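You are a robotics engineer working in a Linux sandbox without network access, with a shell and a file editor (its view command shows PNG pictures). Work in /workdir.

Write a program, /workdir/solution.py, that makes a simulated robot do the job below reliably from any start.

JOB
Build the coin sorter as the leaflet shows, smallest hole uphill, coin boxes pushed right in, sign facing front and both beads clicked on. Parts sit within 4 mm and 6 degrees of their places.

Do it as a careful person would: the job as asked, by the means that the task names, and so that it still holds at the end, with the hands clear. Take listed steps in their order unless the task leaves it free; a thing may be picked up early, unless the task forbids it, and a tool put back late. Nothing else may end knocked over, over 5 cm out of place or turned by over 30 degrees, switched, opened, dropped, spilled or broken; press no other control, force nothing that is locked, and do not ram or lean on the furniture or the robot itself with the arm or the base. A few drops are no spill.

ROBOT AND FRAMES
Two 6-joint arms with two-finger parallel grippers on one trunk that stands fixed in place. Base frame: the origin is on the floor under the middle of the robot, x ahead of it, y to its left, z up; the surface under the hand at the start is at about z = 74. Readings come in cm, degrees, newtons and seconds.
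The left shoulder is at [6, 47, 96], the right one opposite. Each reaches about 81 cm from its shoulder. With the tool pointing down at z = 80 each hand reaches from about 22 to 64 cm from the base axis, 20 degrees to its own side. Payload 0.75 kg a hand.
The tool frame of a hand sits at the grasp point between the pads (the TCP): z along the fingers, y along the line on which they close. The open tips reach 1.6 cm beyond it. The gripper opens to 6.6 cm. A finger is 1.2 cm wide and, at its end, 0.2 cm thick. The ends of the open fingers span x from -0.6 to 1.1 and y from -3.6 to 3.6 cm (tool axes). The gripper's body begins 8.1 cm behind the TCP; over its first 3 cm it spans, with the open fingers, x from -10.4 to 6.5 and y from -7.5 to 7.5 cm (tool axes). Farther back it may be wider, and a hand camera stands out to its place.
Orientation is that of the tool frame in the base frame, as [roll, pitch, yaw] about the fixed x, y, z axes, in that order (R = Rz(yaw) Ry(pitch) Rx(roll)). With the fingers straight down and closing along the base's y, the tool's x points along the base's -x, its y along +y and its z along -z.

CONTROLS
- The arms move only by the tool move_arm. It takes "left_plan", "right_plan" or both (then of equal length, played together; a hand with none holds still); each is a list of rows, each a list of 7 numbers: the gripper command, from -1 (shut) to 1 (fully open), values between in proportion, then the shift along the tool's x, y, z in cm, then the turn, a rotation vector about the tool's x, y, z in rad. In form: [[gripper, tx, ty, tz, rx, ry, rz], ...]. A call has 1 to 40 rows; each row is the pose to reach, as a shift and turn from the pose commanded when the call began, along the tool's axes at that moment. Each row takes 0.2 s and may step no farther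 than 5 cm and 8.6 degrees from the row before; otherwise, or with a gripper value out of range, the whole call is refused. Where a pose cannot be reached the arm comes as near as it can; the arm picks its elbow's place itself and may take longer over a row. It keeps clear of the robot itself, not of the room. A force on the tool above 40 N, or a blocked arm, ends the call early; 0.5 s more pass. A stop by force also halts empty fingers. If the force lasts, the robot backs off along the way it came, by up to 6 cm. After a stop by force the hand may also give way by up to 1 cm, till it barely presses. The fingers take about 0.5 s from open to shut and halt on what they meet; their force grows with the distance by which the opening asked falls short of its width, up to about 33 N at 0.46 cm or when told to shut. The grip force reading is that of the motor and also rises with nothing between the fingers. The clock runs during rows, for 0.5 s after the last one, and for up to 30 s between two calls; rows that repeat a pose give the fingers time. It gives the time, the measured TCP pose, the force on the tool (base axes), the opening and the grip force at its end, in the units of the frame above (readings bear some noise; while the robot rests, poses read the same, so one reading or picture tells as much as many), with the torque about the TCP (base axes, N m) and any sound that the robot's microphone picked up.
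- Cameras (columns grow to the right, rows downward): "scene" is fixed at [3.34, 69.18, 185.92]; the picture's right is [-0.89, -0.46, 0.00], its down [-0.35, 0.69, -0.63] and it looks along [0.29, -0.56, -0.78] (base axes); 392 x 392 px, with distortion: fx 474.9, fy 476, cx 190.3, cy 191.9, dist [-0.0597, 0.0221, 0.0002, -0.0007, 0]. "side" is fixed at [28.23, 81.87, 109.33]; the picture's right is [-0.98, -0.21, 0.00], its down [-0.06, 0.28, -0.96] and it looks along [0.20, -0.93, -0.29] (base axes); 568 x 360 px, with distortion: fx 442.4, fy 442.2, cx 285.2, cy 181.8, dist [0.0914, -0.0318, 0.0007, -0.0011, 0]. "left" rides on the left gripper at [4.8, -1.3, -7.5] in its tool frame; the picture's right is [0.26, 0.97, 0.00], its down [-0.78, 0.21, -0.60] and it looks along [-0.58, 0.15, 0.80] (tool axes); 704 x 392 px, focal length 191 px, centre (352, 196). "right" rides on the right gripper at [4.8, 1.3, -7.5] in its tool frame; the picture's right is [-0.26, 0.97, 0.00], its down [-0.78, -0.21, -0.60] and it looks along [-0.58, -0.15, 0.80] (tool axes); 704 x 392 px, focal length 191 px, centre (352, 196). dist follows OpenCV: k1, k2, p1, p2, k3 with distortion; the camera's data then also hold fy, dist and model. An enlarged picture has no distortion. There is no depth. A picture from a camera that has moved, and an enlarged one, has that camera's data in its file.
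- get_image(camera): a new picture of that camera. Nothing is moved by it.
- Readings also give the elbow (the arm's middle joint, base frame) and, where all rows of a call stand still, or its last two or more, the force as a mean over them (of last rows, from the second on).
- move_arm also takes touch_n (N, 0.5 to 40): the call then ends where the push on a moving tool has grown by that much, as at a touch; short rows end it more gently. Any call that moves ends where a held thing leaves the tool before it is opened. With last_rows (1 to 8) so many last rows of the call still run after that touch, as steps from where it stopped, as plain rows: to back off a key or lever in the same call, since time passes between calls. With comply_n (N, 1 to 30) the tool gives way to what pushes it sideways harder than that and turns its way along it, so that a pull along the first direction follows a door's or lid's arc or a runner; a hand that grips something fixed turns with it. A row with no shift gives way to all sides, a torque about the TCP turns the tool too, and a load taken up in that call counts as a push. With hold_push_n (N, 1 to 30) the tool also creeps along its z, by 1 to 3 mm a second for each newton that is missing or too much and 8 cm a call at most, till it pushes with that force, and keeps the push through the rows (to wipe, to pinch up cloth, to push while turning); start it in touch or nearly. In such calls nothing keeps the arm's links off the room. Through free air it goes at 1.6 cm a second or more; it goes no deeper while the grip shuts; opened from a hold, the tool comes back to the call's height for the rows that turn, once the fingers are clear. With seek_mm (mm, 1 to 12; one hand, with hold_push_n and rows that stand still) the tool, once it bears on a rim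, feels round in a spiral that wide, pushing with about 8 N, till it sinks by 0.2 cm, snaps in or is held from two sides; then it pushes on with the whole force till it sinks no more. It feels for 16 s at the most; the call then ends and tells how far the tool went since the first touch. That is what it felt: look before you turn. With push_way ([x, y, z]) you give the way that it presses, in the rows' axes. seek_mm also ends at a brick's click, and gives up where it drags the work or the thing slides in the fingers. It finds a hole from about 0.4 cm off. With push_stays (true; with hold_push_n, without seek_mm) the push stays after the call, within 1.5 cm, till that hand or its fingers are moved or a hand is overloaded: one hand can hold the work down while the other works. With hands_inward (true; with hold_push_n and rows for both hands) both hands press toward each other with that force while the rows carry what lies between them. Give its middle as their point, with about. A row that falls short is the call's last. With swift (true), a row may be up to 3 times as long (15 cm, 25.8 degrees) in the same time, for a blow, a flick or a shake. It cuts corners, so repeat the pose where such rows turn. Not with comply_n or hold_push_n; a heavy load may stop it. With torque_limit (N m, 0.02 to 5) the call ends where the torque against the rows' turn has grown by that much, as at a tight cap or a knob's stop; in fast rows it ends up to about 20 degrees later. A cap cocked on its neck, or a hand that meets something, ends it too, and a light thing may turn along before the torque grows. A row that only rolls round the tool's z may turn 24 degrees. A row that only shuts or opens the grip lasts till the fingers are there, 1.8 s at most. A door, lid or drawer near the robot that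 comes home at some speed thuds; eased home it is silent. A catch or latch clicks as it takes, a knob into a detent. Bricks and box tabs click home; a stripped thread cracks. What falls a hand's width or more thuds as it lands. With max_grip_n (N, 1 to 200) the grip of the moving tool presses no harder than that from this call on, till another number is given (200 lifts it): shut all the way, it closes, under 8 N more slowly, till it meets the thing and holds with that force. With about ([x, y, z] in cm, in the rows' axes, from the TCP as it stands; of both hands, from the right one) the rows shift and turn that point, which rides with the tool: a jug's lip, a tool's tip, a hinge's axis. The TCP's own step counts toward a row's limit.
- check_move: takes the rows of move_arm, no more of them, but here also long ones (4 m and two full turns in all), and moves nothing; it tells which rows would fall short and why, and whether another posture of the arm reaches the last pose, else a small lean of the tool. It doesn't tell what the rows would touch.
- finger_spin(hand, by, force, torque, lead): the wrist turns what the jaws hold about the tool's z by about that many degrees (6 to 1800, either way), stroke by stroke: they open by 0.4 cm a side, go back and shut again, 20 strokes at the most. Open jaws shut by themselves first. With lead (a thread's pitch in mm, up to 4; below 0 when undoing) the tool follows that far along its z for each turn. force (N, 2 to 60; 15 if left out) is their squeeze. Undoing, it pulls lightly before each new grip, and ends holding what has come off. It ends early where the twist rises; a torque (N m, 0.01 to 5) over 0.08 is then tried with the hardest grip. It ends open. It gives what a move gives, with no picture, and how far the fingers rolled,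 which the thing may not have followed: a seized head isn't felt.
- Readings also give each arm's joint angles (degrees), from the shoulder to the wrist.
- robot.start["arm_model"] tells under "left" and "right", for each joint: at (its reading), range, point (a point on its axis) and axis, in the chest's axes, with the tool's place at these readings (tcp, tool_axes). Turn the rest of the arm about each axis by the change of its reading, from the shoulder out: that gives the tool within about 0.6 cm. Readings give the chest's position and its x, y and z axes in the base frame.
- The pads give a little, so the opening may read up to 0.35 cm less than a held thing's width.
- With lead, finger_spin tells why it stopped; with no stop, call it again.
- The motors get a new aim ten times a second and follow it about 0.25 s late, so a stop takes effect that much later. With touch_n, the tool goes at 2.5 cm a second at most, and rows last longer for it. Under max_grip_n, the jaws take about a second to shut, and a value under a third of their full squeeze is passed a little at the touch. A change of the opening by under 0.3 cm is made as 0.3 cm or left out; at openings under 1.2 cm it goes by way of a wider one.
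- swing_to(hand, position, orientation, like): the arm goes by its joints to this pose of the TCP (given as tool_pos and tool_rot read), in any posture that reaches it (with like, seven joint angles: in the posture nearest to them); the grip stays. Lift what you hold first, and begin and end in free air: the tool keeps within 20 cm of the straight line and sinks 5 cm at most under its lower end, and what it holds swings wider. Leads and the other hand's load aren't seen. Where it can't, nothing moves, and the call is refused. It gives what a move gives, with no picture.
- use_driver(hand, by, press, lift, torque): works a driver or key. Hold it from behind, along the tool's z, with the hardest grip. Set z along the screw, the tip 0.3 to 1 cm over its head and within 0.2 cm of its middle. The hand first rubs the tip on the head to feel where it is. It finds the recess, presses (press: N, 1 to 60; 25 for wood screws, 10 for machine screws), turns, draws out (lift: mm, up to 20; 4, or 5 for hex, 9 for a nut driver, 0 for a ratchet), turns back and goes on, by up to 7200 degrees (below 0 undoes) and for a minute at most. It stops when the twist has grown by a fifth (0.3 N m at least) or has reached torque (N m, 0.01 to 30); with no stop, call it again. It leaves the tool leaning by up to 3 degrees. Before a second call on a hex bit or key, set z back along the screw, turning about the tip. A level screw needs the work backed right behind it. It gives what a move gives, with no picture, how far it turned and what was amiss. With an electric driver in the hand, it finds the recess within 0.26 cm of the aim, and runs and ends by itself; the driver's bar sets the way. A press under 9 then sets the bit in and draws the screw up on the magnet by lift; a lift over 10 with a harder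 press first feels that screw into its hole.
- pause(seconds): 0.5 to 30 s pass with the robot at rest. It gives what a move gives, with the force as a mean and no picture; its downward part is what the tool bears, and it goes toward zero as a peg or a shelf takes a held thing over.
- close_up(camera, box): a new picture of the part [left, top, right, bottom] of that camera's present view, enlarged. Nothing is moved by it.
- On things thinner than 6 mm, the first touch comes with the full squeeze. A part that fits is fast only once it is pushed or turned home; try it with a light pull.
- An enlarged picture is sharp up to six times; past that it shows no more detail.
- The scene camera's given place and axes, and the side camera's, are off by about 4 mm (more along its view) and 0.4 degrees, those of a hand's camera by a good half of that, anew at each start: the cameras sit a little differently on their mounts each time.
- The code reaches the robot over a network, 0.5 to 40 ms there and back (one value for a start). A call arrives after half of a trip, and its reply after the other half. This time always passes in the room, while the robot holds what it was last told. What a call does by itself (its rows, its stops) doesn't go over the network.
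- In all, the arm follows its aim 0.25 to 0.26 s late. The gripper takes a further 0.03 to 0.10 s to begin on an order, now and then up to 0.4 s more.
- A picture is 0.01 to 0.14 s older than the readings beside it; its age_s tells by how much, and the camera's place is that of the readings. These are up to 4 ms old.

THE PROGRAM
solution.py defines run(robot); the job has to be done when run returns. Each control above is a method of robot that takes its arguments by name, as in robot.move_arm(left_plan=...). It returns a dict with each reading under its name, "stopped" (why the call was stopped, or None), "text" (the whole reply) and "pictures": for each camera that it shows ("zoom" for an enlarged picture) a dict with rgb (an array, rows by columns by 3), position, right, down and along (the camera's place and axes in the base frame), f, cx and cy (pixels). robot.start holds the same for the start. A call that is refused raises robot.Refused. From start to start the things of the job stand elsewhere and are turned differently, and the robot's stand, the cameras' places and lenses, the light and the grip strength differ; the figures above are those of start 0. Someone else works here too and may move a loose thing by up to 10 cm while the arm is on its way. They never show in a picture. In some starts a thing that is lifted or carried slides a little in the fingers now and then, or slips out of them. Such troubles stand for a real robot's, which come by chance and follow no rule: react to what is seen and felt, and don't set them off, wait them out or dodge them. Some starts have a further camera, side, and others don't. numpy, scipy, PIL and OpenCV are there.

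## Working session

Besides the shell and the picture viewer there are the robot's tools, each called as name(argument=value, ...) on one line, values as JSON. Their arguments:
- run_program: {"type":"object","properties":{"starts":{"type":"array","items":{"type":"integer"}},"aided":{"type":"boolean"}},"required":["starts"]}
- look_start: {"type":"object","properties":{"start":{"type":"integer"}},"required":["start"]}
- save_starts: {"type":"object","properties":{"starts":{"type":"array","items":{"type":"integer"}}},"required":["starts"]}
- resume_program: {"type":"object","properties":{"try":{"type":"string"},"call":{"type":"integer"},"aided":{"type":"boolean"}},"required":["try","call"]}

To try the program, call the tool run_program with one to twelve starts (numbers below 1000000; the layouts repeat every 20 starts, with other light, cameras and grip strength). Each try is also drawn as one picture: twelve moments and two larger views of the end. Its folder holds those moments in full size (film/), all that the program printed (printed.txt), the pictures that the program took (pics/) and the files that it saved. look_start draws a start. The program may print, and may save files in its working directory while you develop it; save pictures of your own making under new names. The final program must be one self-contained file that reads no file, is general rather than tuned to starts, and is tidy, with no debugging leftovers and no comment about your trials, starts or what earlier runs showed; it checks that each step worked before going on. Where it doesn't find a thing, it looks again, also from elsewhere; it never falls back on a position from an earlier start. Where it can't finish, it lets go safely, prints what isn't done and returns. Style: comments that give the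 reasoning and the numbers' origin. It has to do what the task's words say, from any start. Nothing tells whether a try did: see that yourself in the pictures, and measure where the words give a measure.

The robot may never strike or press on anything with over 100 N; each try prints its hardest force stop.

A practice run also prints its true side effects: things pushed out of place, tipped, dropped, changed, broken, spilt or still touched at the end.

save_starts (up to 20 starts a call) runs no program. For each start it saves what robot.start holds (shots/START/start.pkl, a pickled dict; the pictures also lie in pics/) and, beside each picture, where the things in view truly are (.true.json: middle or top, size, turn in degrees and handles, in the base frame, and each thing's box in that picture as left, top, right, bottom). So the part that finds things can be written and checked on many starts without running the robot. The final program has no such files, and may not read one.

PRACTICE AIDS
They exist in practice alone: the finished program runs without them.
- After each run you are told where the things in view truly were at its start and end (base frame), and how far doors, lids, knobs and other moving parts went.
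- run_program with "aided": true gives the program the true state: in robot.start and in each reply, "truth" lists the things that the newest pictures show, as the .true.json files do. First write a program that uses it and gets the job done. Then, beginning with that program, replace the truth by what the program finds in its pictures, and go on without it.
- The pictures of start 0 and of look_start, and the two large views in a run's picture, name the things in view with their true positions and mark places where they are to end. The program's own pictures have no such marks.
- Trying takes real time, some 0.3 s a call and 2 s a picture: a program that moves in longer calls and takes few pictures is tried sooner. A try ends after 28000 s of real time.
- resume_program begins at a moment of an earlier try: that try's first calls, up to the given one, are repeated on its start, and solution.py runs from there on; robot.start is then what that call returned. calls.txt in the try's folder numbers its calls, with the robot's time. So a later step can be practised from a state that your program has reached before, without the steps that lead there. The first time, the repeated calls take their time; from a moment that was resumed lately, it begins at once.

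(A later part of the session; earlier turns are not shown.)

```bash
cd /workdir; cat src/10_geom.py src/20_shapes.py
```

```text
import colorsys
import itertools
from contextlib import suppress
from dataclasses import dataclass, replace

import cv2
import numpy as np
from scipy.spatial import ConvexHull
from scipy.spatial.transform import Rotation

# --------------------------------------------------------------------------------------
# Poses. All lengths are cm; a pose is a 4 x 4 matrix; a twist is (shift, rotation vector).
# --------------------------------------------------------------------------------------

DEG = np.pi / 180
inv = np.linalg.inv
norm = np.linalg.norm


def pose(p=(0, 0, 0), R=None):
    T = np.eye(4)
    T[:3, 3] = p
    if R is not None:
        T[:3, :3] = R
    return T


def shift(x=0.0, y=0.0, z=0.0):
    return pose((x, y, z))


def turn(axis, degrees):
    return from_twist(np.r_[0, 0, 0, np.eye(3)["xyz".index(axis)] * degrees * DEG])


def from_twist(t):
    return pose(t[:3], cv2.Rodrigues(np.array(t[3:], float))[0])


def to_twist(T):
    return np.r_[T[:3, 3], Rotation.from_matrix(T[:3, :3]).as_rotvec()]


def apply(T, points):
    return np.asarray(points, float) @ T[:3, :3].T + T[:3, 3]


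def difference(A, B):
    """The shift and turn, both along the outer axes, that take pose B to pose A."""
    return np.r_[A[:3, 3] - B[:3, 3], Rotation.from_matrix(A[:3, :3] @ B[:3, :3].T).as_rotvec()]


def nudged(T, t):
    """Pose T shifted and turned about its own origin, along the outer axes."""
    return pose(T[:3, 3] + t[:3], from_twist(t)[:3, :3] @ T[:3, :3])


def yaw_of(T):
    return np.arctan2(T[1, 0], T[0, 0]) / DEG


# --------------------------------------------------------------------------------------
# Shapes: flat-faced solids whose edges are looked for in the pictures.
# --------------------------------------------------------------------------------------


class Shape:
    """A solid made of prisms and turned bodies. Each face has a material; each edge knows its two faces."""

    def __init__(self):
        self.points, self.faces, self.edge_list, self.bounds = [], [], [], []

    def _add_points(self, points):
        first = len(self.points)
        self.points.extend(points)
        return list(range(first, len(self.points)))

    def _add_bounds(self, index):
        points = np.array(self.points)[index]
        self.bounds.append((points.min(0), points.max(0)))

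    def _add_face(self, loops, material):
        self.faces.append((loops, material))
        return len(self.faces) - 1

    def prism(self, outline, axis, low, high, cap, side, holes=(), inner="dark", seen=True):
        """An outline pulled along an axis; its coordinates are (y, z), (z, x) or (x, y) for axis x, y or z."""
        k = "xyz".index(axis)
        rings = []
        for n, loop in enumerate([outline, *holes]):
            loop = np.array(loop, float)
            area = np.sum(loop[:, 0] * np.roll(loop[:, 1], -1) - loop[:, 1] * np.roll(loop[:, 0], -1))
            if (area > 0) != (n == 0):
                loop = loop[::-1]
            ends = [self._add_points(np.roll(np.c_[np.full(len(loop), w), loop], k, axis=1)) for w in (low, high)]
            rings.append((loop, *ends))
        return self._join(rings, cap, side, inner, seen)

    def loft(self, lower, upper, material):
        """The solid between two level outlines of (x, y, z) points, anticlockwise. Only its outline is looked for."""
        rings = [(np.array(lower)[:, :2], self._add_points(lower), self._add_points(upper))]
        self._join(rings, material, material, None, True)
        self.edge_list = [(*edge[:4], False) for edge in self.edge_list]
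        return self

    def _join(self, rings, cap, side, inner, seen):
        self._add_bounds(rings[0][1] + rings[0][2])
        bottom = self._add_face([ring[1][::-1] for ring in rings], cap)
        top = self._add_face([ring[2] for ring in rings], cap)
        for n, (loop, lo, hi) in enumerate(rings):
            m = len(loop)
            walls = [self._add_face([[lo[i], lo[(i + 1) % m], hi[(i + 1) % m], hi[i]]], inner if n else side)
                     for i in range(m)]
            if not seen:
                continue
            for i in range(m):
                j = (i + 1) % m
                self.edge_list.append((hi[i], hi[j], top, walls[i], True))
                self.edge_list.append((lo[j], lo[i], bottom, walls[i], True))
                a, b = loop[i] - loop[i - 1], loop[j] - loop[i]
                if n == 0:
                    self.edge_list.append((lo[i], hi[i], walls[i - 1], walls[i], a @ b < 0.7 * norm(a) * norm(b)))
        return self

    def block(self, x, y, z, cap, side=None, **more):
        return self.prism(rectangle(x, y), "z", z[0], z[1], cap, side or cap, **more)

    def turned(self, profile, material, sides=20):
        """A body of revolution about z from (radius, height) pairs, bottom first. Only its outline is looked for."""
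        rings = [self._add_points(np.c_[circle(0, 0, r, sides), np.full(sides, z)]) for r, z in profile]
        bands = [[self._add_face([rings[0][::-1]], material)] * sides]
        for lo, hi in zip(rings, rings[1:]):
            self._add_bounds(lo + hi)
            bands.append([self._add_face([[lo[i], lo[(i + 1) % sides], hi[(i + 1) % sides], hi[i]]], material)
                          for i in range(sides)])
        bands.append([self._add_face([rings[-1]], material)] * sides)
        for n, ring in enumerate(rings):
            for i in range(sides):
                self.edge_list.append((ring[(i + 1) % sides], ring[i], bands[n][i], bands[n + 1][i], False))
                if n + 1 < len(rings):
                    self.edge_list.append((ring[i], rings[n + 1][i], bands[n + 1][i - 1], bands[n + 1][i], False))
        return self

    def hull(self, points, material):
        """The convex hull of points. It hides what lies behind it; its edges are not looked for."""
        index, hull = self._add_points(points), ConvexHull(points)
        self._add_bounds(index)
        for corners, plane in zip(hull.simplices, hull.equations):
            a, b, c = hull.points[corners]
            outward = np.cross(b - a, c - a) @ plane[:3] > 0
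            self._add_face([[index[i] for i in (corners if outward else corners[::-1])]], material)
        return self

    def done(self):
        self.points = np.array(self.points)
        edges = np.array(self.edge_list, int).reshape(-1, 5)
        self.edge_ends, self.edge_faces, self.edge_sharp = edges[:, :2], edges[:, 2:4], edges[:, 4] > 0
        normals = []
        for loops, _ in self.faces:
            p = self.points[loops[0]]
            n = np.cross(p, np.roll(p, -1, axis=0)).sum(0)
            normals.append(n / max(norm(n), 1e-9))
        self.normals = np.array(normals)
        self.anchors = np.array([self.points[loops[0][0]] for loops, _ in self.faces])
        self.bounds = np.array(self.bounds)
        self.middle = (self.points.min(0) + self.points.max(0)) / 2
        # The skin stands for the solid when it is moved among others: points along its edges, about 0.8 cm apart.
        skin = np.concatenate([np.linspace(a, b, int(norm(a - b) / 0.8) + 2) for loops, _ in self.faces
                               for a, b in zip(self.points[loops[0]], np.roll(self.points[loops[0]], 1, 0))])
        self.skin = skin[np.unique(np.rint(skin / 0.5), axis=0, return_index=True)[1]]
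        return self


def rectangle(u, v):
    return [(u[0], v[0]), (u[1], v[0]), (u[1], v[1]), (u[0], v[1])]


def circle(u, v, radius, sides=20):
    a = np.arange(sides) * 2 * np.pi / sides
    return np.c_[u + radius * np.cos(a), v + radius * np.sin(a)]


def around(middle, size):
    return middle - size / 2, middle + size / 2
# --------------------------------------------------------------------------------------
# The kit, as the leaflet names it. Its sizes are measured from enlarged pictures of the parts.
# On the board, x points to the back, y to the left (uphill), and z starts at its top face.
# --------------------------------------------------------------------------------------

TABLE = 74.0                  # height of the table, from the robot's description
CARD = 0.6                    # wall, ribs and rails are cut from card this thick
SLOT = 0.68                   # width of the slots and notches that take it
TAB = 1.27                    # length of the tabs
PITCH = 5.2                   # from rib to rib
TILT = 10.0                   # slope of the ramp in degrees
SLOPE = np.tan(TILT * DEG)
NOTCH = 1.8                   # depth of the notches in ribs and rails
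BOARD = 1.65                  # height of the board's top face; the board is 1.4 thick
WALL_X, RAIL_X, POST_X, POST_Y = 5.05, 2.9, 6.9, 7.5
SEAT_Y, SEAT_Z = 10.6, 5.82   # the block's seat on a rail, from the top of the rail's middle notch
COLLAR, POST_LENGTH, SIGN_HEIGHT = 13.78, 19.5, 4.4
BEAD_HEIGHT, BEAD_HOLE = 1.8, 0.77   # a bead's hole is shallow, so it stays 5 mm above the sign
FLOOR = 0.4                   # of the trays


def rib_y(k):
    return (2 - k) * PITCH


def rib_top(k):
    return 9.72 + SLOPE * rib_y(k)


def mirrored(half):
    return half + [(-u, v) for u, v in half[::-1]]


def tab_outline(middle, length):
    a, b = around(middle, length)
    return [(a, 0), (a, 0.5 - TAB), (a + 0.3, -TAB), (b - 0.3, -TAB), (b, 0.5 - TAB), (b, 0)]


def board_shape():
    slots = [rectangle(around(0, 5.1), around(rib_y(k), SLOT)) for k in range(5)]
    slots += [rectangle(around(WALL_X, SLOT), around(y, 3.1)) for y in (-5, 5)]
    shape = Shape().block((-6, 8.2), (-12.5, 12.5), (-1.4, 0), "wood", holes=slots)
    for y in (-POST_Y, POST_Y):
        shape.block(around(POST_X, 2.2), around(y, 2.2), (0, 3.4), "wood", holes=[circle(POST_X, y, 0.43, 12)])
    return shape.done()


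def wall_shape():
    outline = tab_outline(-5, 3) + tab_outline(5, 3) + [(10.7, 0), (10.7, 5.03), (-10.7, 5.03), (-10.7, 0)]
    return Shape().prism(outline, "x", *around(0, CARD), "card", "flute").done()


def rib_shape(k):
    """Rib k from the left. Four have a bed for the ramp between two lugs; the last has a raised stop instead."""
    top, (inner, outer) = rib_top(k), around(RAIL_X, SLOT)
    half = [(4.6, 0), (4.6, top), (outer + 0.2, top), (outer, top - 0.3), (outer, top - NOTCH), (inner, top - NOTCH),
            (inner, top - 0.3), (inner - 0.2, top)]
    half += [(2.1, top), (1.96, top - 0.3), (1.96, top - 1)] if k < 4 else [(2.0, top), (1.6, top + 0.82)]
    outline = tab_outline(0, 5) + mirrored(half)
    return Shape().prism([(z, x) for x, z in outline], "y", *around(0, CARD), "card", "flute").done()


def ramp_shape():
    holes = [circle(0, 6.25 - 5.27 * k, 0.79 + 0.22 * k) for k in range(4)]
    return Shape().block((-1.9, 1.9), (-11.8, 11.8), (0, 0.9), "white", "flute", holes=holes).done()


def rail_shape():
    """The origin is at the top of the middle notch."""
    def lower(y, lift=0.0):
        return y, SLOPE * y - NOTCH + lift

    outline = [lower(-11.8, 6.02), lower(6.2, 6.02), (7.4, 6.52), (8.23, 6.52), (8.33, SEAT_Z), (12.86, SEAT_Z),
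               (12.97, 6.52), (13.5, 6.52), lower(13.5)]
    for y in map(rib_y, range(5)):
        outline += [lower(y + 0.66), lower(y + 0.36, 0.47), (y + 0.36, SLOPE * y), (y - 0.36, SLOPE * y),
                    lower(y - 0.36, 0.47), lower(y - 0.66)]
    return Shape().prism(outline + [lower(-11.8)], "x", *around(0, CARD), "teal", "flute").done()


def block_shape():
    slot = rectangle((-1.58, 1.58), (-0.18, 0.18))
    shape = Shape().block((-3.2, 3.2), (-2.2, 2.2), (0.6, 2.4), "orange", "flute", holes=[slot])
    return shape.block((-2.5, 2.5), (-2.2, 2.2), (0, 0.6), "flute").done()


def box_shape():
    hollow = rectangle((-4.0, 4.2), (-1.85, 1.85))
    shape = Shape().block((-4.3, 4.5), (-2.15, 2.15), (0.15, 3.4), "paint", holes=[hollow], inner="paint")
    shape.block((-4.3, 4.5), (-2.15, 2.15), (0, 0.15), "paint")
    return shape.block((-6.3, -4.3), (-0.89, 0.89), (0.85, 2.6), "wood").done()


def post_shape():
    profile = [(0.26, 0), (0.4, 0.3), (0.4, COLLAR - 1), (0.8, COLLAR - 1), (0.8, COLLAR), (0.4, COLLAR),
               (0.4, 18.3), (0.3, 18.31), (0.3, 19), (0.1, POST_LENGTH)]
    return Shape().turned(profile, "wood", 16).done()


def sign_shape():
    holes = [circle(0, y, 0.49, 12) for y in (-POST_Y, POST_Y)]
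    return Shape().block((-0.8, 0.8), (-9.5, 9.5), (0, SIGN_HEIGHT), "wood", holes=holes).done()


def bead_shape():
    return Shape().turned([(0.9, 0), (0.9, 1.5), (0.8, 1.71), (0.6, BEAD_HEIGHT)], "paint").done()


def tray_shape(x, holders):
    inside = (x[0] + 0.4, x[1] - 0.4), (-13.6, 13.6)
    shape = Shape().block(x, (-14, 14), (0, 0.7), "tray", holes=[rectangle(*inside)], inner="tray")
    shape.bounds.clear()   # the rim's box would fill the tray, and the rim is too low to be in the way
    shape.block(*inside, (0, FLOOR), "tray", seen=False)
    for x, y, top in holders:
        shape.block(x, y, (FLOOR, top), "tray")
    return shape.done()


def left_tray_shape():
    return tray_shape((-16.35, 16.35), [(around(11, 7), around(0, 24), 0.6 + TAB)])


def right_tray_shape():
    return tray_shape((-9, 23.5), [(around(0, 2), around(0, 16), 0.6 + TAB),
                                   (around(13, 9), around(-11.25, CARD), 4.6), (around(13, 9), around(9.55, CARD), 7.7),
                                   (around(20.5, 2.2), around(-5, 2.2), 3.8), (around(20.5, 2.2), around(5, 2.2), 3.8)])


def finger_shape(side):
    """In tool axes, from the finger's inner face. The tapered end is exact; the rest is a little too large."""
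    def own(points):
        return (np.array(points) * [1, side, 1])[::side]

    shape = Shape().loft(own([(-2.03, 0.5, -3.6), (1.87, 0.46, -3.6), (1.87, 2.56, -3.6), (-2.03, 2.36, -3.6)]),
                         own([(-0.12, -0.045, 1.6), (0.88, -0.045, 1.6), (0.88, 0.1, 1.6), (-0.12, 0.1, 1.6)]), "finger")
    for outline in ([(1.9, -3.3), (2.6, -4.0), (2.85, -4.9), (2.6, -5.7), (2.1, -6.1)],
                    [(-2.1, -3.4), (1.9, -3.4), (-3, -6), (2.1, -6), (-3, -9), (2.1, -9)]):
        shape.hull(own([(x, y, z) for x, z in outline for y in (0.4, 2.7)]), "finger")
    return shape.done()


def hand_shape(camera_y):
    """The gripper's body in tool axes: the bar that the fingers run on, the wrist, the camera and the far bracket."""
    shape = Shape().block((-4, 3.5), (-7.5, 7.5), (-11, -8.1), "arm", seen=False)
    shape.block((-3.2, 3.2), (-4, 4), (-23, -11), "arm", seen=False)
    shape.block((3.9, 6.5), around(camera_y, 2.6), (-10.3, -7), "arm", seen=False)
    bracket = [(-10.9, -10.7), (-12, -13.2), (-7.5, -15.2), (-3, -14.5), (-3, -12.6)]
    return shape.hull(np.array([(x, y, z) for x, z in bracket for y in (-2.3, 2.3)]), "arm").done()


def plain_block(x, y, z):
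    return Shape().block(x, y, z, "arm", seen=False).done()
```

```bash
cd /workdir; cat src/30_vision.py
```

```text
# --------------------------------------------------------------------------------------
# Seeing: a tree of frames carries shapes and cameras; the free ones are moved until the
# shapes' edges lie on the edges in the pictures.
# --------------------------------------------------------------------------------------


# Brightness and two colour differences of log RGB, scaled so that both kinds of step count alike.
OPPONENT = np.array([[1 / 3, 1 / 3, 1 / 3], [1, -1, 0], [0.577, 0.577, -1.155]], np.float32)
HUES = {"red": 5, "yellow": 42, "green": 100, "blue": 216}   # of the paints, in degrees, measured in pictures
RANDOM = np.random.default_rng(0)


class Frame:
    """A pose relative to a parent frame, perhaps with a shape."""

    def __init__(self, name, parent=None, local=None, shape=None):
        self.name, self.parent, self.shape = name, parent, shape
        self.local = np.eye(4) if local is None else local.copy()

    def world(self):
        return self.local if self.parent is None else self.parent.world() @ self.local

    def chain(self):
        return [self] + (self.parent.chain() if self.parent else [])

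    def put(self, world_pose):
        self.local = world_pose.copy() if self.parent is None else inv(self.parent.world()) @ world_pose

    def attach(self, parent):
        here = self.world()
        self.parent = parent
        self.put(here)


def slack(cm, degrees):
    """Standard deviations of a pose along and about its own axes; each argument is one number or three."""
    return np.r_[np.broadcast_to(cm, 3), np.broadcast_to(degrees, 3) * DEG] + 1e-5


class View:
    """One picture, with the frame of the camera that took it (x right, y down, z ahead)."""

    NEAR = 0.8   # nothing nearer to the lens than this is drawn

    def __init__(self, rgb, f, cx, cy, camera):
        self.rgb, self.f, self.camera = rgb, f, camera
        self.centre = np.array([cx, cy]) - 0.5   # pixel centres lie at half numbers
        self.height, self.width = rgb.shape[:2]
        self.colour = cv2.GaussianBlur(rgb.astype(np.float32), (0, 0), 0.6)
        self.maps = {}

    def project(self, points):
        return self.centre + self.f * points[..., :2] / np.maximum(points[..., 2:], 1e-3)

    def pixel_of(self, world_points):
        return self.project(apply(inv(self.camera.world()), world_points))

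    def rays(self, pixels):
        return np.concatenate([(pixels - self.centre) / self.f, np.ones(pixels.shape[:-1] + (1,))], -1)

    def inside(self, pixels, margin=0):
        return np.all((pixels >= margin) & (pixels <= [self.width - 1 - margin, self.height - 1 - margin]), -1)

    def sample(self, image, pixels):
        flat = pixels.reshape(len(pixels), -1, 2).astype(np.float32)
        values = cv2.remap(image, flat[..., 0], flat[..., 1], cv2.INTER_LINEAR, borderMode=cv2.BORDER_REPLICATE)
        return values.reshape(pixels.shape[:-1] + image.shape[2:])

    def clipped(self, loop):
        if loop[:, 2].min() >= self.NEAR:
            return loop
        out = []
        for a, b in zip(loop, np.roll(loop, -1, axis=0)):
            if a[2] >= self.NEAR:
                out.append(a)
            if (a[2] >= self.NEAR) != (b[2] >= self.NEAR):
                out.append(a + (b - a) * (self.NEAR - a[2]) / (b[2] - a[2]))
        return np.array(out).reshape(-1, 3)

    def render(self, frames):
        """Notes for each pixel the nearest face (0: none), and for each face its plane, material and owner."""
        self.face_at = np.zeros((self.height, self.width), np.int32)
        nearness = np.zeros((self.height, self.width), np.float32)
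        planes, self.face_material, self.face_owner = [np.zeros(3)], ["none"], [None]
        u = ((np.arange(self.width) - self.centre[0]) / self.f).astype(np.float32)
        v = ((np.arange(self.height) - self.centre[1]) / self.f).astype(np.float32)
        to_camera = inv(self.camera.world())
        for frame in frames:
            shape, T = frame.shape, to_camera @ frame.world()
            points, normals = apply(T, shape.points), shape.normals @ T[:3, :3].T
            pixels, in_front = self.project(points), points[:, 2].min() >= self.NEAR
            if points[:, 2].max() < self.NEAR or in_front and (
                    np.any(pixels.max(0) < 0) or np.any(pixels.min(0) > [self.width, self.height])):
                continue
            offsets = np.sum(normals * apply(T, shape.anchors), 1)
            for k in np.flatnonzero(offsets < -1e-3):
                loops, material = shape.faces[k]
                loops = [pixels[loop] if in_front else self.project(self.clipped(points[loop])) for loop in loops]
                if len(loops[0]) < 3:
                    continue
                x0, y0 = np.maximum(loops[0].min(0), 0).astype(int)
                x1, y1 = np.minimum(loops[0].max(0) + 2, [self.width, self.height]).astype(int)
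                if x1 <= x0 or y1 <= y0:
                    continue
                mask = np.zeros((y1 - y0, x1 - x0), np.uint8)
                cv2.fillPoly(mask, [np.rint((p - [x0, y0]) * 16).astype(np.int32) for p in loops if len(p)], 1, 8, 4)
                a, b, c = plane = normals[k] / offsets[k]
                near = np.float32(a) * u[x0:x1] + (np.float32(b) * v[y0:y1, None] + np.float32(c))
                np.minimum(near, 1 / max(points[shape.faces[k][0][0], 2].min(), self.NEAR), out=near)
                wins = (mask > 0) & (near > nearness[y0:y1, x0:x1])
                nearness[y0:y1, x0:x1][wins] = near[wins]
                self.face_at[y0:y1, x0:x1][wins] = len(planes)
                planes.append(plane)
                self.face_material.append(material)
                self.face_owner.append(frame)
        self.face_plane, self.face_material = np.array(planes), np.array(self.face_material)

    def faces_at(self, pixels):
        x, y = np.rint(pixels).astype(int).T
        return self.face_at[np.clip(y, 0, self.height - 1), np.clip(x, 0, self.width - 1)]

    def paint_of(self, frame):
        """The name of the colour that the picture has where render() drew a frame's painted faces, or None."""
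        painted = np.array([owner is frame for owner in self.face_owner]) & (self.face_material == "paint")
        pixels = self.rgb[painted[self.face_at]]
        if len(pixels) < 30:
            return None
        hue, saturation, _ = colorsys.rgb_to_hsv(*np.median(pixels, 0))
        nearest = max(HUES, key=lambda name: np.cos((360 * hue - HUES[name]) * DEG))
        return nearest if saturation > 0.3 else None   # the grey trays stay under 0.25, the paints over 0.4

    def edge_points(self, frame, spacing=4.0):
        """Points on the visible edges of a frame's shape, after render()."""
        shape, T = frame.shape, inv(self.camera.world()) @ frame.world()
        facing = np.sum((shape.normals @ T[:3, :3].T) * apply(T, shape.anchors), 1) < 0
        front = facing[shape.edge_faces].sum(1)
        edges = np.flatnonzero((front == 1) | (front == 2) & shape.edge_sharp)
        ends = apply(T, shape.points)[shape.edge_ends[edges]]
        keep = ends[:, :, 2].min(1) > self.NEAR
        edges, ends = edges[keep], ends[keep]
        span = np.diff(self.project(ends), axis=1)[:, 0]
        length = norm(span, axis=1)
        counts = np.minimum(length / spacing + edges * 0.618 % 1, 150).astype(int)   # short edges take turns
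        which = np.repeat(np.arange(len(edges)), counts)
        along = (np.arange(len(which)) - np.repeat(np.cumsum(counts) - counts, counts) + 0.5) / counts[which]
        depth = ends[which, :, 2]
        along = along * depth[:, 0] / (along * depth[:, 0] + (1 - along) * depth[:, 1])
        points = ends[which, 0] + along[:, None] * (ends[which, 1] - ends[which, 0])
        pixels = self.project(points)
        tangent = span[which] / length[which, None]
        normal = tangent @ np.array([[0.0, 1.0], [-1.0, 0.0]])
        keep = self.inside(pixels, 3) & (points[:, 2] > 3.5)   # nearer to the lens, a hair's breadth is many pixels
        # A point is dropped where a face on either side of it lies in front of it.
        rays, sides = self.rays(pixels), []
        depth = points[:, 2] - np.where(shape.edge_sharp[edges[which]], 0.12, 0.6)
        for step in (-1.6 * normal, 1.6 * normal, -2.5 * tangent, 2.5 * tangent):
            sides.append(self.faces_at(pixels + step))
            keep &= np.sum(self.face_plane[sides[-1]] * rays, 1) * depth < 1
        unit = self.face_plane / np.maximum(norm(self.face_plane, axis=1, keepdims=True), 1e-9)
        materials = self.face_material[np.stack(sides[:2], 1)]
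        alike = materials[:, 0] == materials[:, 1]
        keep &= ~alike | (np.sum(unit[sides[0]] * unit[sides[1]], 1) < 0.9)
        keep &= np.any(materials != "dark", 1) & np.any(materials != "none", 1)
        return Edges(frame, apply(inv(T), points[keep]), normal[keep], materials[keep],
                     np.where(alike, 0.4, 1.0)[keep], edges[which][keep], along[keep])

    def edge_candidates(self, edges, reach):
        """Looks across each edge point for steps of colour. Gives the places (px) and strengths of the best four."""
        pixels = self.pixel_of(apply(edges.frame.world(), edges.points))
        steps = np.arange(-reach - 3, reach + 4.0)
        tangent = edges.normal @ np.array([[0.0, -1.0], [1.0, 0.0]])
        spots = (pixels[:, None, None] + steps[:, None, None] * edges.normal[:, None, None]
                 + np.array([-1.5, 0, 1.5])[:, None] * tangent[:, None, None])
        plain = self.sample(self.colour, spots).mean(2)
        profile = np.log(plain + 25)
        strength = norm((plain[:, 2:] - plain[:, :-2]) @ OPPONENT.T, axis=2)
        before, here, after = strength[:, 1:-3], strength[:, 2:-2], strength[:, 3:-1]
        peak = (here > before) & (here >= after)
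        offsets = steps[3:-3] + np.clip(0.5 * (before - after) / np.minimum(before - 2 * here + after, -1e-6), -.5, .5)
        # Steps of under 0.04 in the logarithm are grain; from 0.25 on a step counts in full.
        contrast = norm((profile[:, 4:-2] - profile[:, 2:-4]) @ OPPONENT.T, axis=2)
        quality = peak * np.clip((contrast - 0.04) / 0.2, 0, 1) ** 0.7
        best = np.argsort(-quality, 1)[:, :4]
        across = np.sum(pixels * edges.normal, 1)[:, None]
        return across + np.take_along_axis(offsets, best, 1), np.take_along_axis(quality, best, 1)

    def edge_maps(self, spread):
        """For eight directions, how clear an edge lies within spread px of each pixel; nearer ones count more."""
        if not self.maps:
            logs = np.log(self.colour + 25)
            logs = cv2.transform(logs, OPPONENT)
            gx, gy = (cv2.Sobel(logs, cv2.CV_32F, *d, scale=0.25) for d in ((1, 0), (0, 1)))
            xx, xy, yy = (cv2.GaussianBlur((a * b).sum(2), (3, 3), 0.6) for a, b in ((gx, gx), (gx, gy), (gy, gy)))
            angle = 0.5 * np.arctan2(2 * xy, xx - yy)
            clear = np.clip((np.sqrt(np.sqrt((xx - yy) ** 2 + 4 * xy ** 2)) - 0.05) / 0.2, 0, 1)
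            self.maps[0] = np.array([clear * np.maximum(np.cos(2 * (angle - np.float32(k * np.pi / 8))), 0) ** 4
                                     for k in range(8)])
        if spread not in self.maps:
            disc = cv2.getStructuringElement(cv2.MORPH_ELLIPSE, (2 * (spread // 2) + 1,) * 2)
            near = np.array([cv2.GaussianBlur(cv2.dilate(m, disc), (0, 0), spread / 2.5) for m in self.maps[0]])
            # In clutter every direction answers; that proves nothing.
            self.maps[spread] = near - 0.7 * near.mean(0)
        return self.maps[spread]


class Edges:
    """Edge points of one frame in one view: place in the frame, direction across, material on both sides."""

    def __init__(self, frame, points, normal, materials, weight, index, along):
        self.frame, self.points, self.normal, self.materials, self.weight = frame, points, normal, materials, weight
        self.index, self.along = index, along


def pose_jacobian(frame, world_points):
    """How world points move when the frame is shifted along and turned about its own axes."""
    T = frame.world()
    R = T[:3, :3]
    J = np.empty((len(world_points), 3, 6))
    J[:, :, :3] = R
    for k in range(3):
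        J[:, :, 3 + k] = np.cross(R[:, k], world_points - T[:3, 3])
    return J


class Fit:
    """Fits free frames to pictures.

    sights: (view, frames that are drawn in it, those of them whose edges count).
    free: {frame: slack}; each is held by that much to its present pose, or to the one given in centres.
    """

    def __init__(self, sights, free, centres=None):
        self.sights, self.free = sights, list(free)
        self.prior = [(centres or {}).get(frame, frame.local).copy() for frame in self.free]
        self.stiffness = 1 / np.concatenate([free[frame] for frame in self.free]) ** 2
        self.groups, self.covariance, self.support = [], None, {}

    def draw(self):
        self.groups = []
        for view, drawn, counted in self.sights:
            view.render(drawn)
            for frame in counted:
                edges = view.edge_points(frame)
                if len(edges.points):
                    self.groups.append((view, edges))

    def departure(self):
        return np.concatenate([to_twist(inv(T) @ frame.local) for T, frame in zip(self.prior, self.free)])

    def surprise(self):
        """The sum of squares of how far the free frames have moved, in units of their slack."""
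        return self.stiffness @ self.departure() ** 2

    def linearised(self, view, edges):
        """Where the edge points lie across their edges (px), and how that changes with the free frames."""
        points = apply(edges.frame.world(), edges.points)
        C = view.camera.world()
        seen = apply(inv(C), points)
        across = np.sum(view.project(seen) * edges.normal, 1)
        slope = np.c_[edges.normal, -np.sum(edges.normal * seen[:, :2], 1) / seen[:, 2]] * view.f / seen[:, 2:]
        slope = slope @ C[:3, :3].T
        J = np.zeros((len(points), 6 * len(self.free)))
        moves_thing, moves_camera = edges.frame.chain(), view.camera.chain()
        for k, frame in enumerate(self.free):
            sign = (frame in moves_thing) - (frame in moves_camera)
            if sign:
                J[:, 6 * k:6 * k + 6] = sign * np.einsum("ni,nij->nj", slope, pose_jacobian(frame, points))
        return across, J

    def settle(self, reach, widths):
        """Finds edges within reach px, then pulls the frames to them, heeding ever nearer ones only."""
        found = [view.edge_candidates(edges, reach) for view, edges in self.groups]
        for width in widths:
            H, g = np.diag(self.stiffness), -self.stiffness * self.departure()
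            self.support = {}
            for (view, edges), (places, quality) in zip(self.groups, found):
                across, J = self.linearised(view, edges)
                gaps = places - across[:, None]
                belief = quality * np.exp(-0.5 * (gaps / width) ** 2)
                share = belief / (belief.sum(1, keepdims=True) + 0.15)
                # Neighbouring points err together, so about four of them count as one measurement.
                weight = edges.weight / (4 * max(width, 0.7) ** 2)
                H += J.T @ (J * (weight * share.sum(1))[:, None])
                g += J.T @ (weight * np.sum(share * gaps, 1))
                hits = np.max(quality * np.exp(-0.5 * (gaps / 1.2) ** 2), 1)
                self.support[view, edges.frame] = np.array([edges.weight @ hits, edges.weight.sum()])
            self.covariance = inv(H)
            step = self.covariance @ g
            for k, frame in enumerate(self.free):
                frame.local = frame.local @ from_twist(step[6 * k:6 * k + 6])

    def refine(self, reach=6):
        self.draw()
        self.settle(reach, np.geomspace(reach / 2, 1.5, 6))
        self.draw()
        self.settle(3, (1.3, 1.0, 0.8, 0.7, 0.7))
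        return self

    def guesses(self, frames, count=2500, keep=3):
        """Samples poses of some free frames within their slack and narrows in on the best few."""
        self.draw()
        columns = np.concatenate([6 * self.free.index(f) + np.arange(6) for f in frames])
        sigma = self.stiffness[columns] ** -0.5
        total = sum(len(edges.points) for _, edges in self.groups)
        if not total:
            return []
        probes = []
        for view, edges in self.groups:
            pick = RANDOM.random(len(edges.points)) < 350 / total
            if pick.any():
                bins = np.rint(np.arctan2(edges.normal[pick, 1], edges.normal[pick, 0]) * 8 / np.pi).astype(int) % 8
                probes.append((view, edges.frame, edges.points[pick], bins, edges.weight[pick]))

        def poses(frame, moved):
            local = moved.get(frame, frame.local[None])
            return local if frame.parent is None else poses(frame.parent, moved) @ local

        def locals_at(twists):
            moved = {}
            for k, frame in enumerate(frames):
                step = np.tile(np.eye(4), (len(twists), 1, 1))
                step[:, :3, :3] = Rotation.from_rotvec(twists[:, 6 * k + 3:6 * k + 6]).as_matrix()
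                step[:, :3, 3] = twists[:, 6 * k:6 * k + 3]
                moved[frame] = frame.local @ step
            return moved

        def pixels_at(twists):
            moved = locals_at(twists)
            for view, frame, points, bins, weight in probes:
                T = (inv(poses(view.camera, moved)) @ poses(frame, moved)).astype(np.float32)
                seen = points.astype(np.float32) @ T[:, :3, :3].transpose(0, 2, 1) + T[:, None, :3, 3]
                yield view, np.broadcast_to(view.project(seen), (len(twists), len(points), 2)), bins, weight

        def scores(twists, spread):
            value = 0
            for view, pixels, bins, weight in pixels_at(twists):
                x, y = np.clip(pixels + 0.5, 0, [view.width - 1, view.height - 1]).astype(int).transpose(2, 0, 1)
                value = value + (view.edge_maps(spread)[bins, y, x] * view.inside(pixels, 1)) @ weight
            return value / min(total, 350) - 0.002 * np.sum((twists / sigma) ** 2, 1)

        # How far the picture moves with each coordinate: steps are then scaled to move it by a given amount.
        unit = np.concatenate([p for _, p, _, _ in pixels_at(np.r_[[0 * sigma], np.diag(sigma * 0.01)])], 1)
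        motion = (unit[1:] - unit[0]).reshape(len(sigma), -1) * 100
        metric = motion @ motion.T / unit.shape[1]

        def best_distinct(twists, value, apart, number):
            chosen = []
            for k in np.argsort(-value)[:600]:
                gaps = (twists[chosen] - twists[k]) / sigma
                if np.all(np.sum(gaps @ metric * gaps, 1) > apart ** 2):
                    chosen.append(k)
                    if len(chosen) == number:
                        break
            return twists[chosen]

        # The farther the picture may be off, the more blurred are the edges that the first samples are scored on.
        off = np.sqrt(np.trace(metric))
        rounds = (21, 11, 5) if off > 35 else (11, 5, 3) if off > 12 else (5, 3)
        twists = RANDOM.standard_normal((count, len(sigma))) * sigma * 1.2
        twists[0] = 0
        value = scores(twists, rounds[0])
        for spread in (rounds[0], *rounds, rounds[-1]):
            leaders = best_distinct(twists, value, spread, 12)
            root = np.linalg.cholesky(inv(np.eye(len(sigma)) * 2 + metric / (0.45 * spread) ** 2))
            twists = np.repeat(leaders, 60, 0)
            twists += RANDOM.standard_normal(twists.shape) @ root.T * sigma * (np.arange(len(twists)) % 60 > 0)[:, None]
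            value = scores(twists, spread)
        leaders = best_distinct(twists, value, 4, keep)
        moved = locals_at(leaders)
        return [{frame: moved[frame][k] for frame in frames} for k in range(len(leaders))]

    def search(self, frames, plausible=lambda: True, **how):
        """Refines from where things are and from the best guesses, and keeps what the pictures bear out best."""
        start, best = [frame.local.copy() for frame in self.free], None
        for guess in [{}] + self.guesses(frames, **how):
            for frame, local in zip(self.free, start):
                frame.local = guess.get(frame, local).copy()
            share, total = self.refine().agreement()
            merit = plausible(), (share - 0.25) * total - self.surprise()
            if best is None or merit > best[0]:
                best = merit, [frame.local.copy() for frame in self.free], self.support, self.covariance
        _, found, self.support, self.covariance = best
        for frame, local in zip(self.free, found):
            frame.local = local
        self.draw()
        return self

    def undo(self):
        for frame, local in zip(self.free, self.prior):
            frame.local = local.copy()

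    def agreement(self, frames=None, view=None):
        """The share (0..1) of the expected edges that the pictures show, and how many points were expected."""
        hits, total = sum((counts for (v, f), counts in self.support.items()
                           if (frames is None or f in frames) and view in (None, v)), np.zeros(2))
        return hits / max(total, 1), total
```

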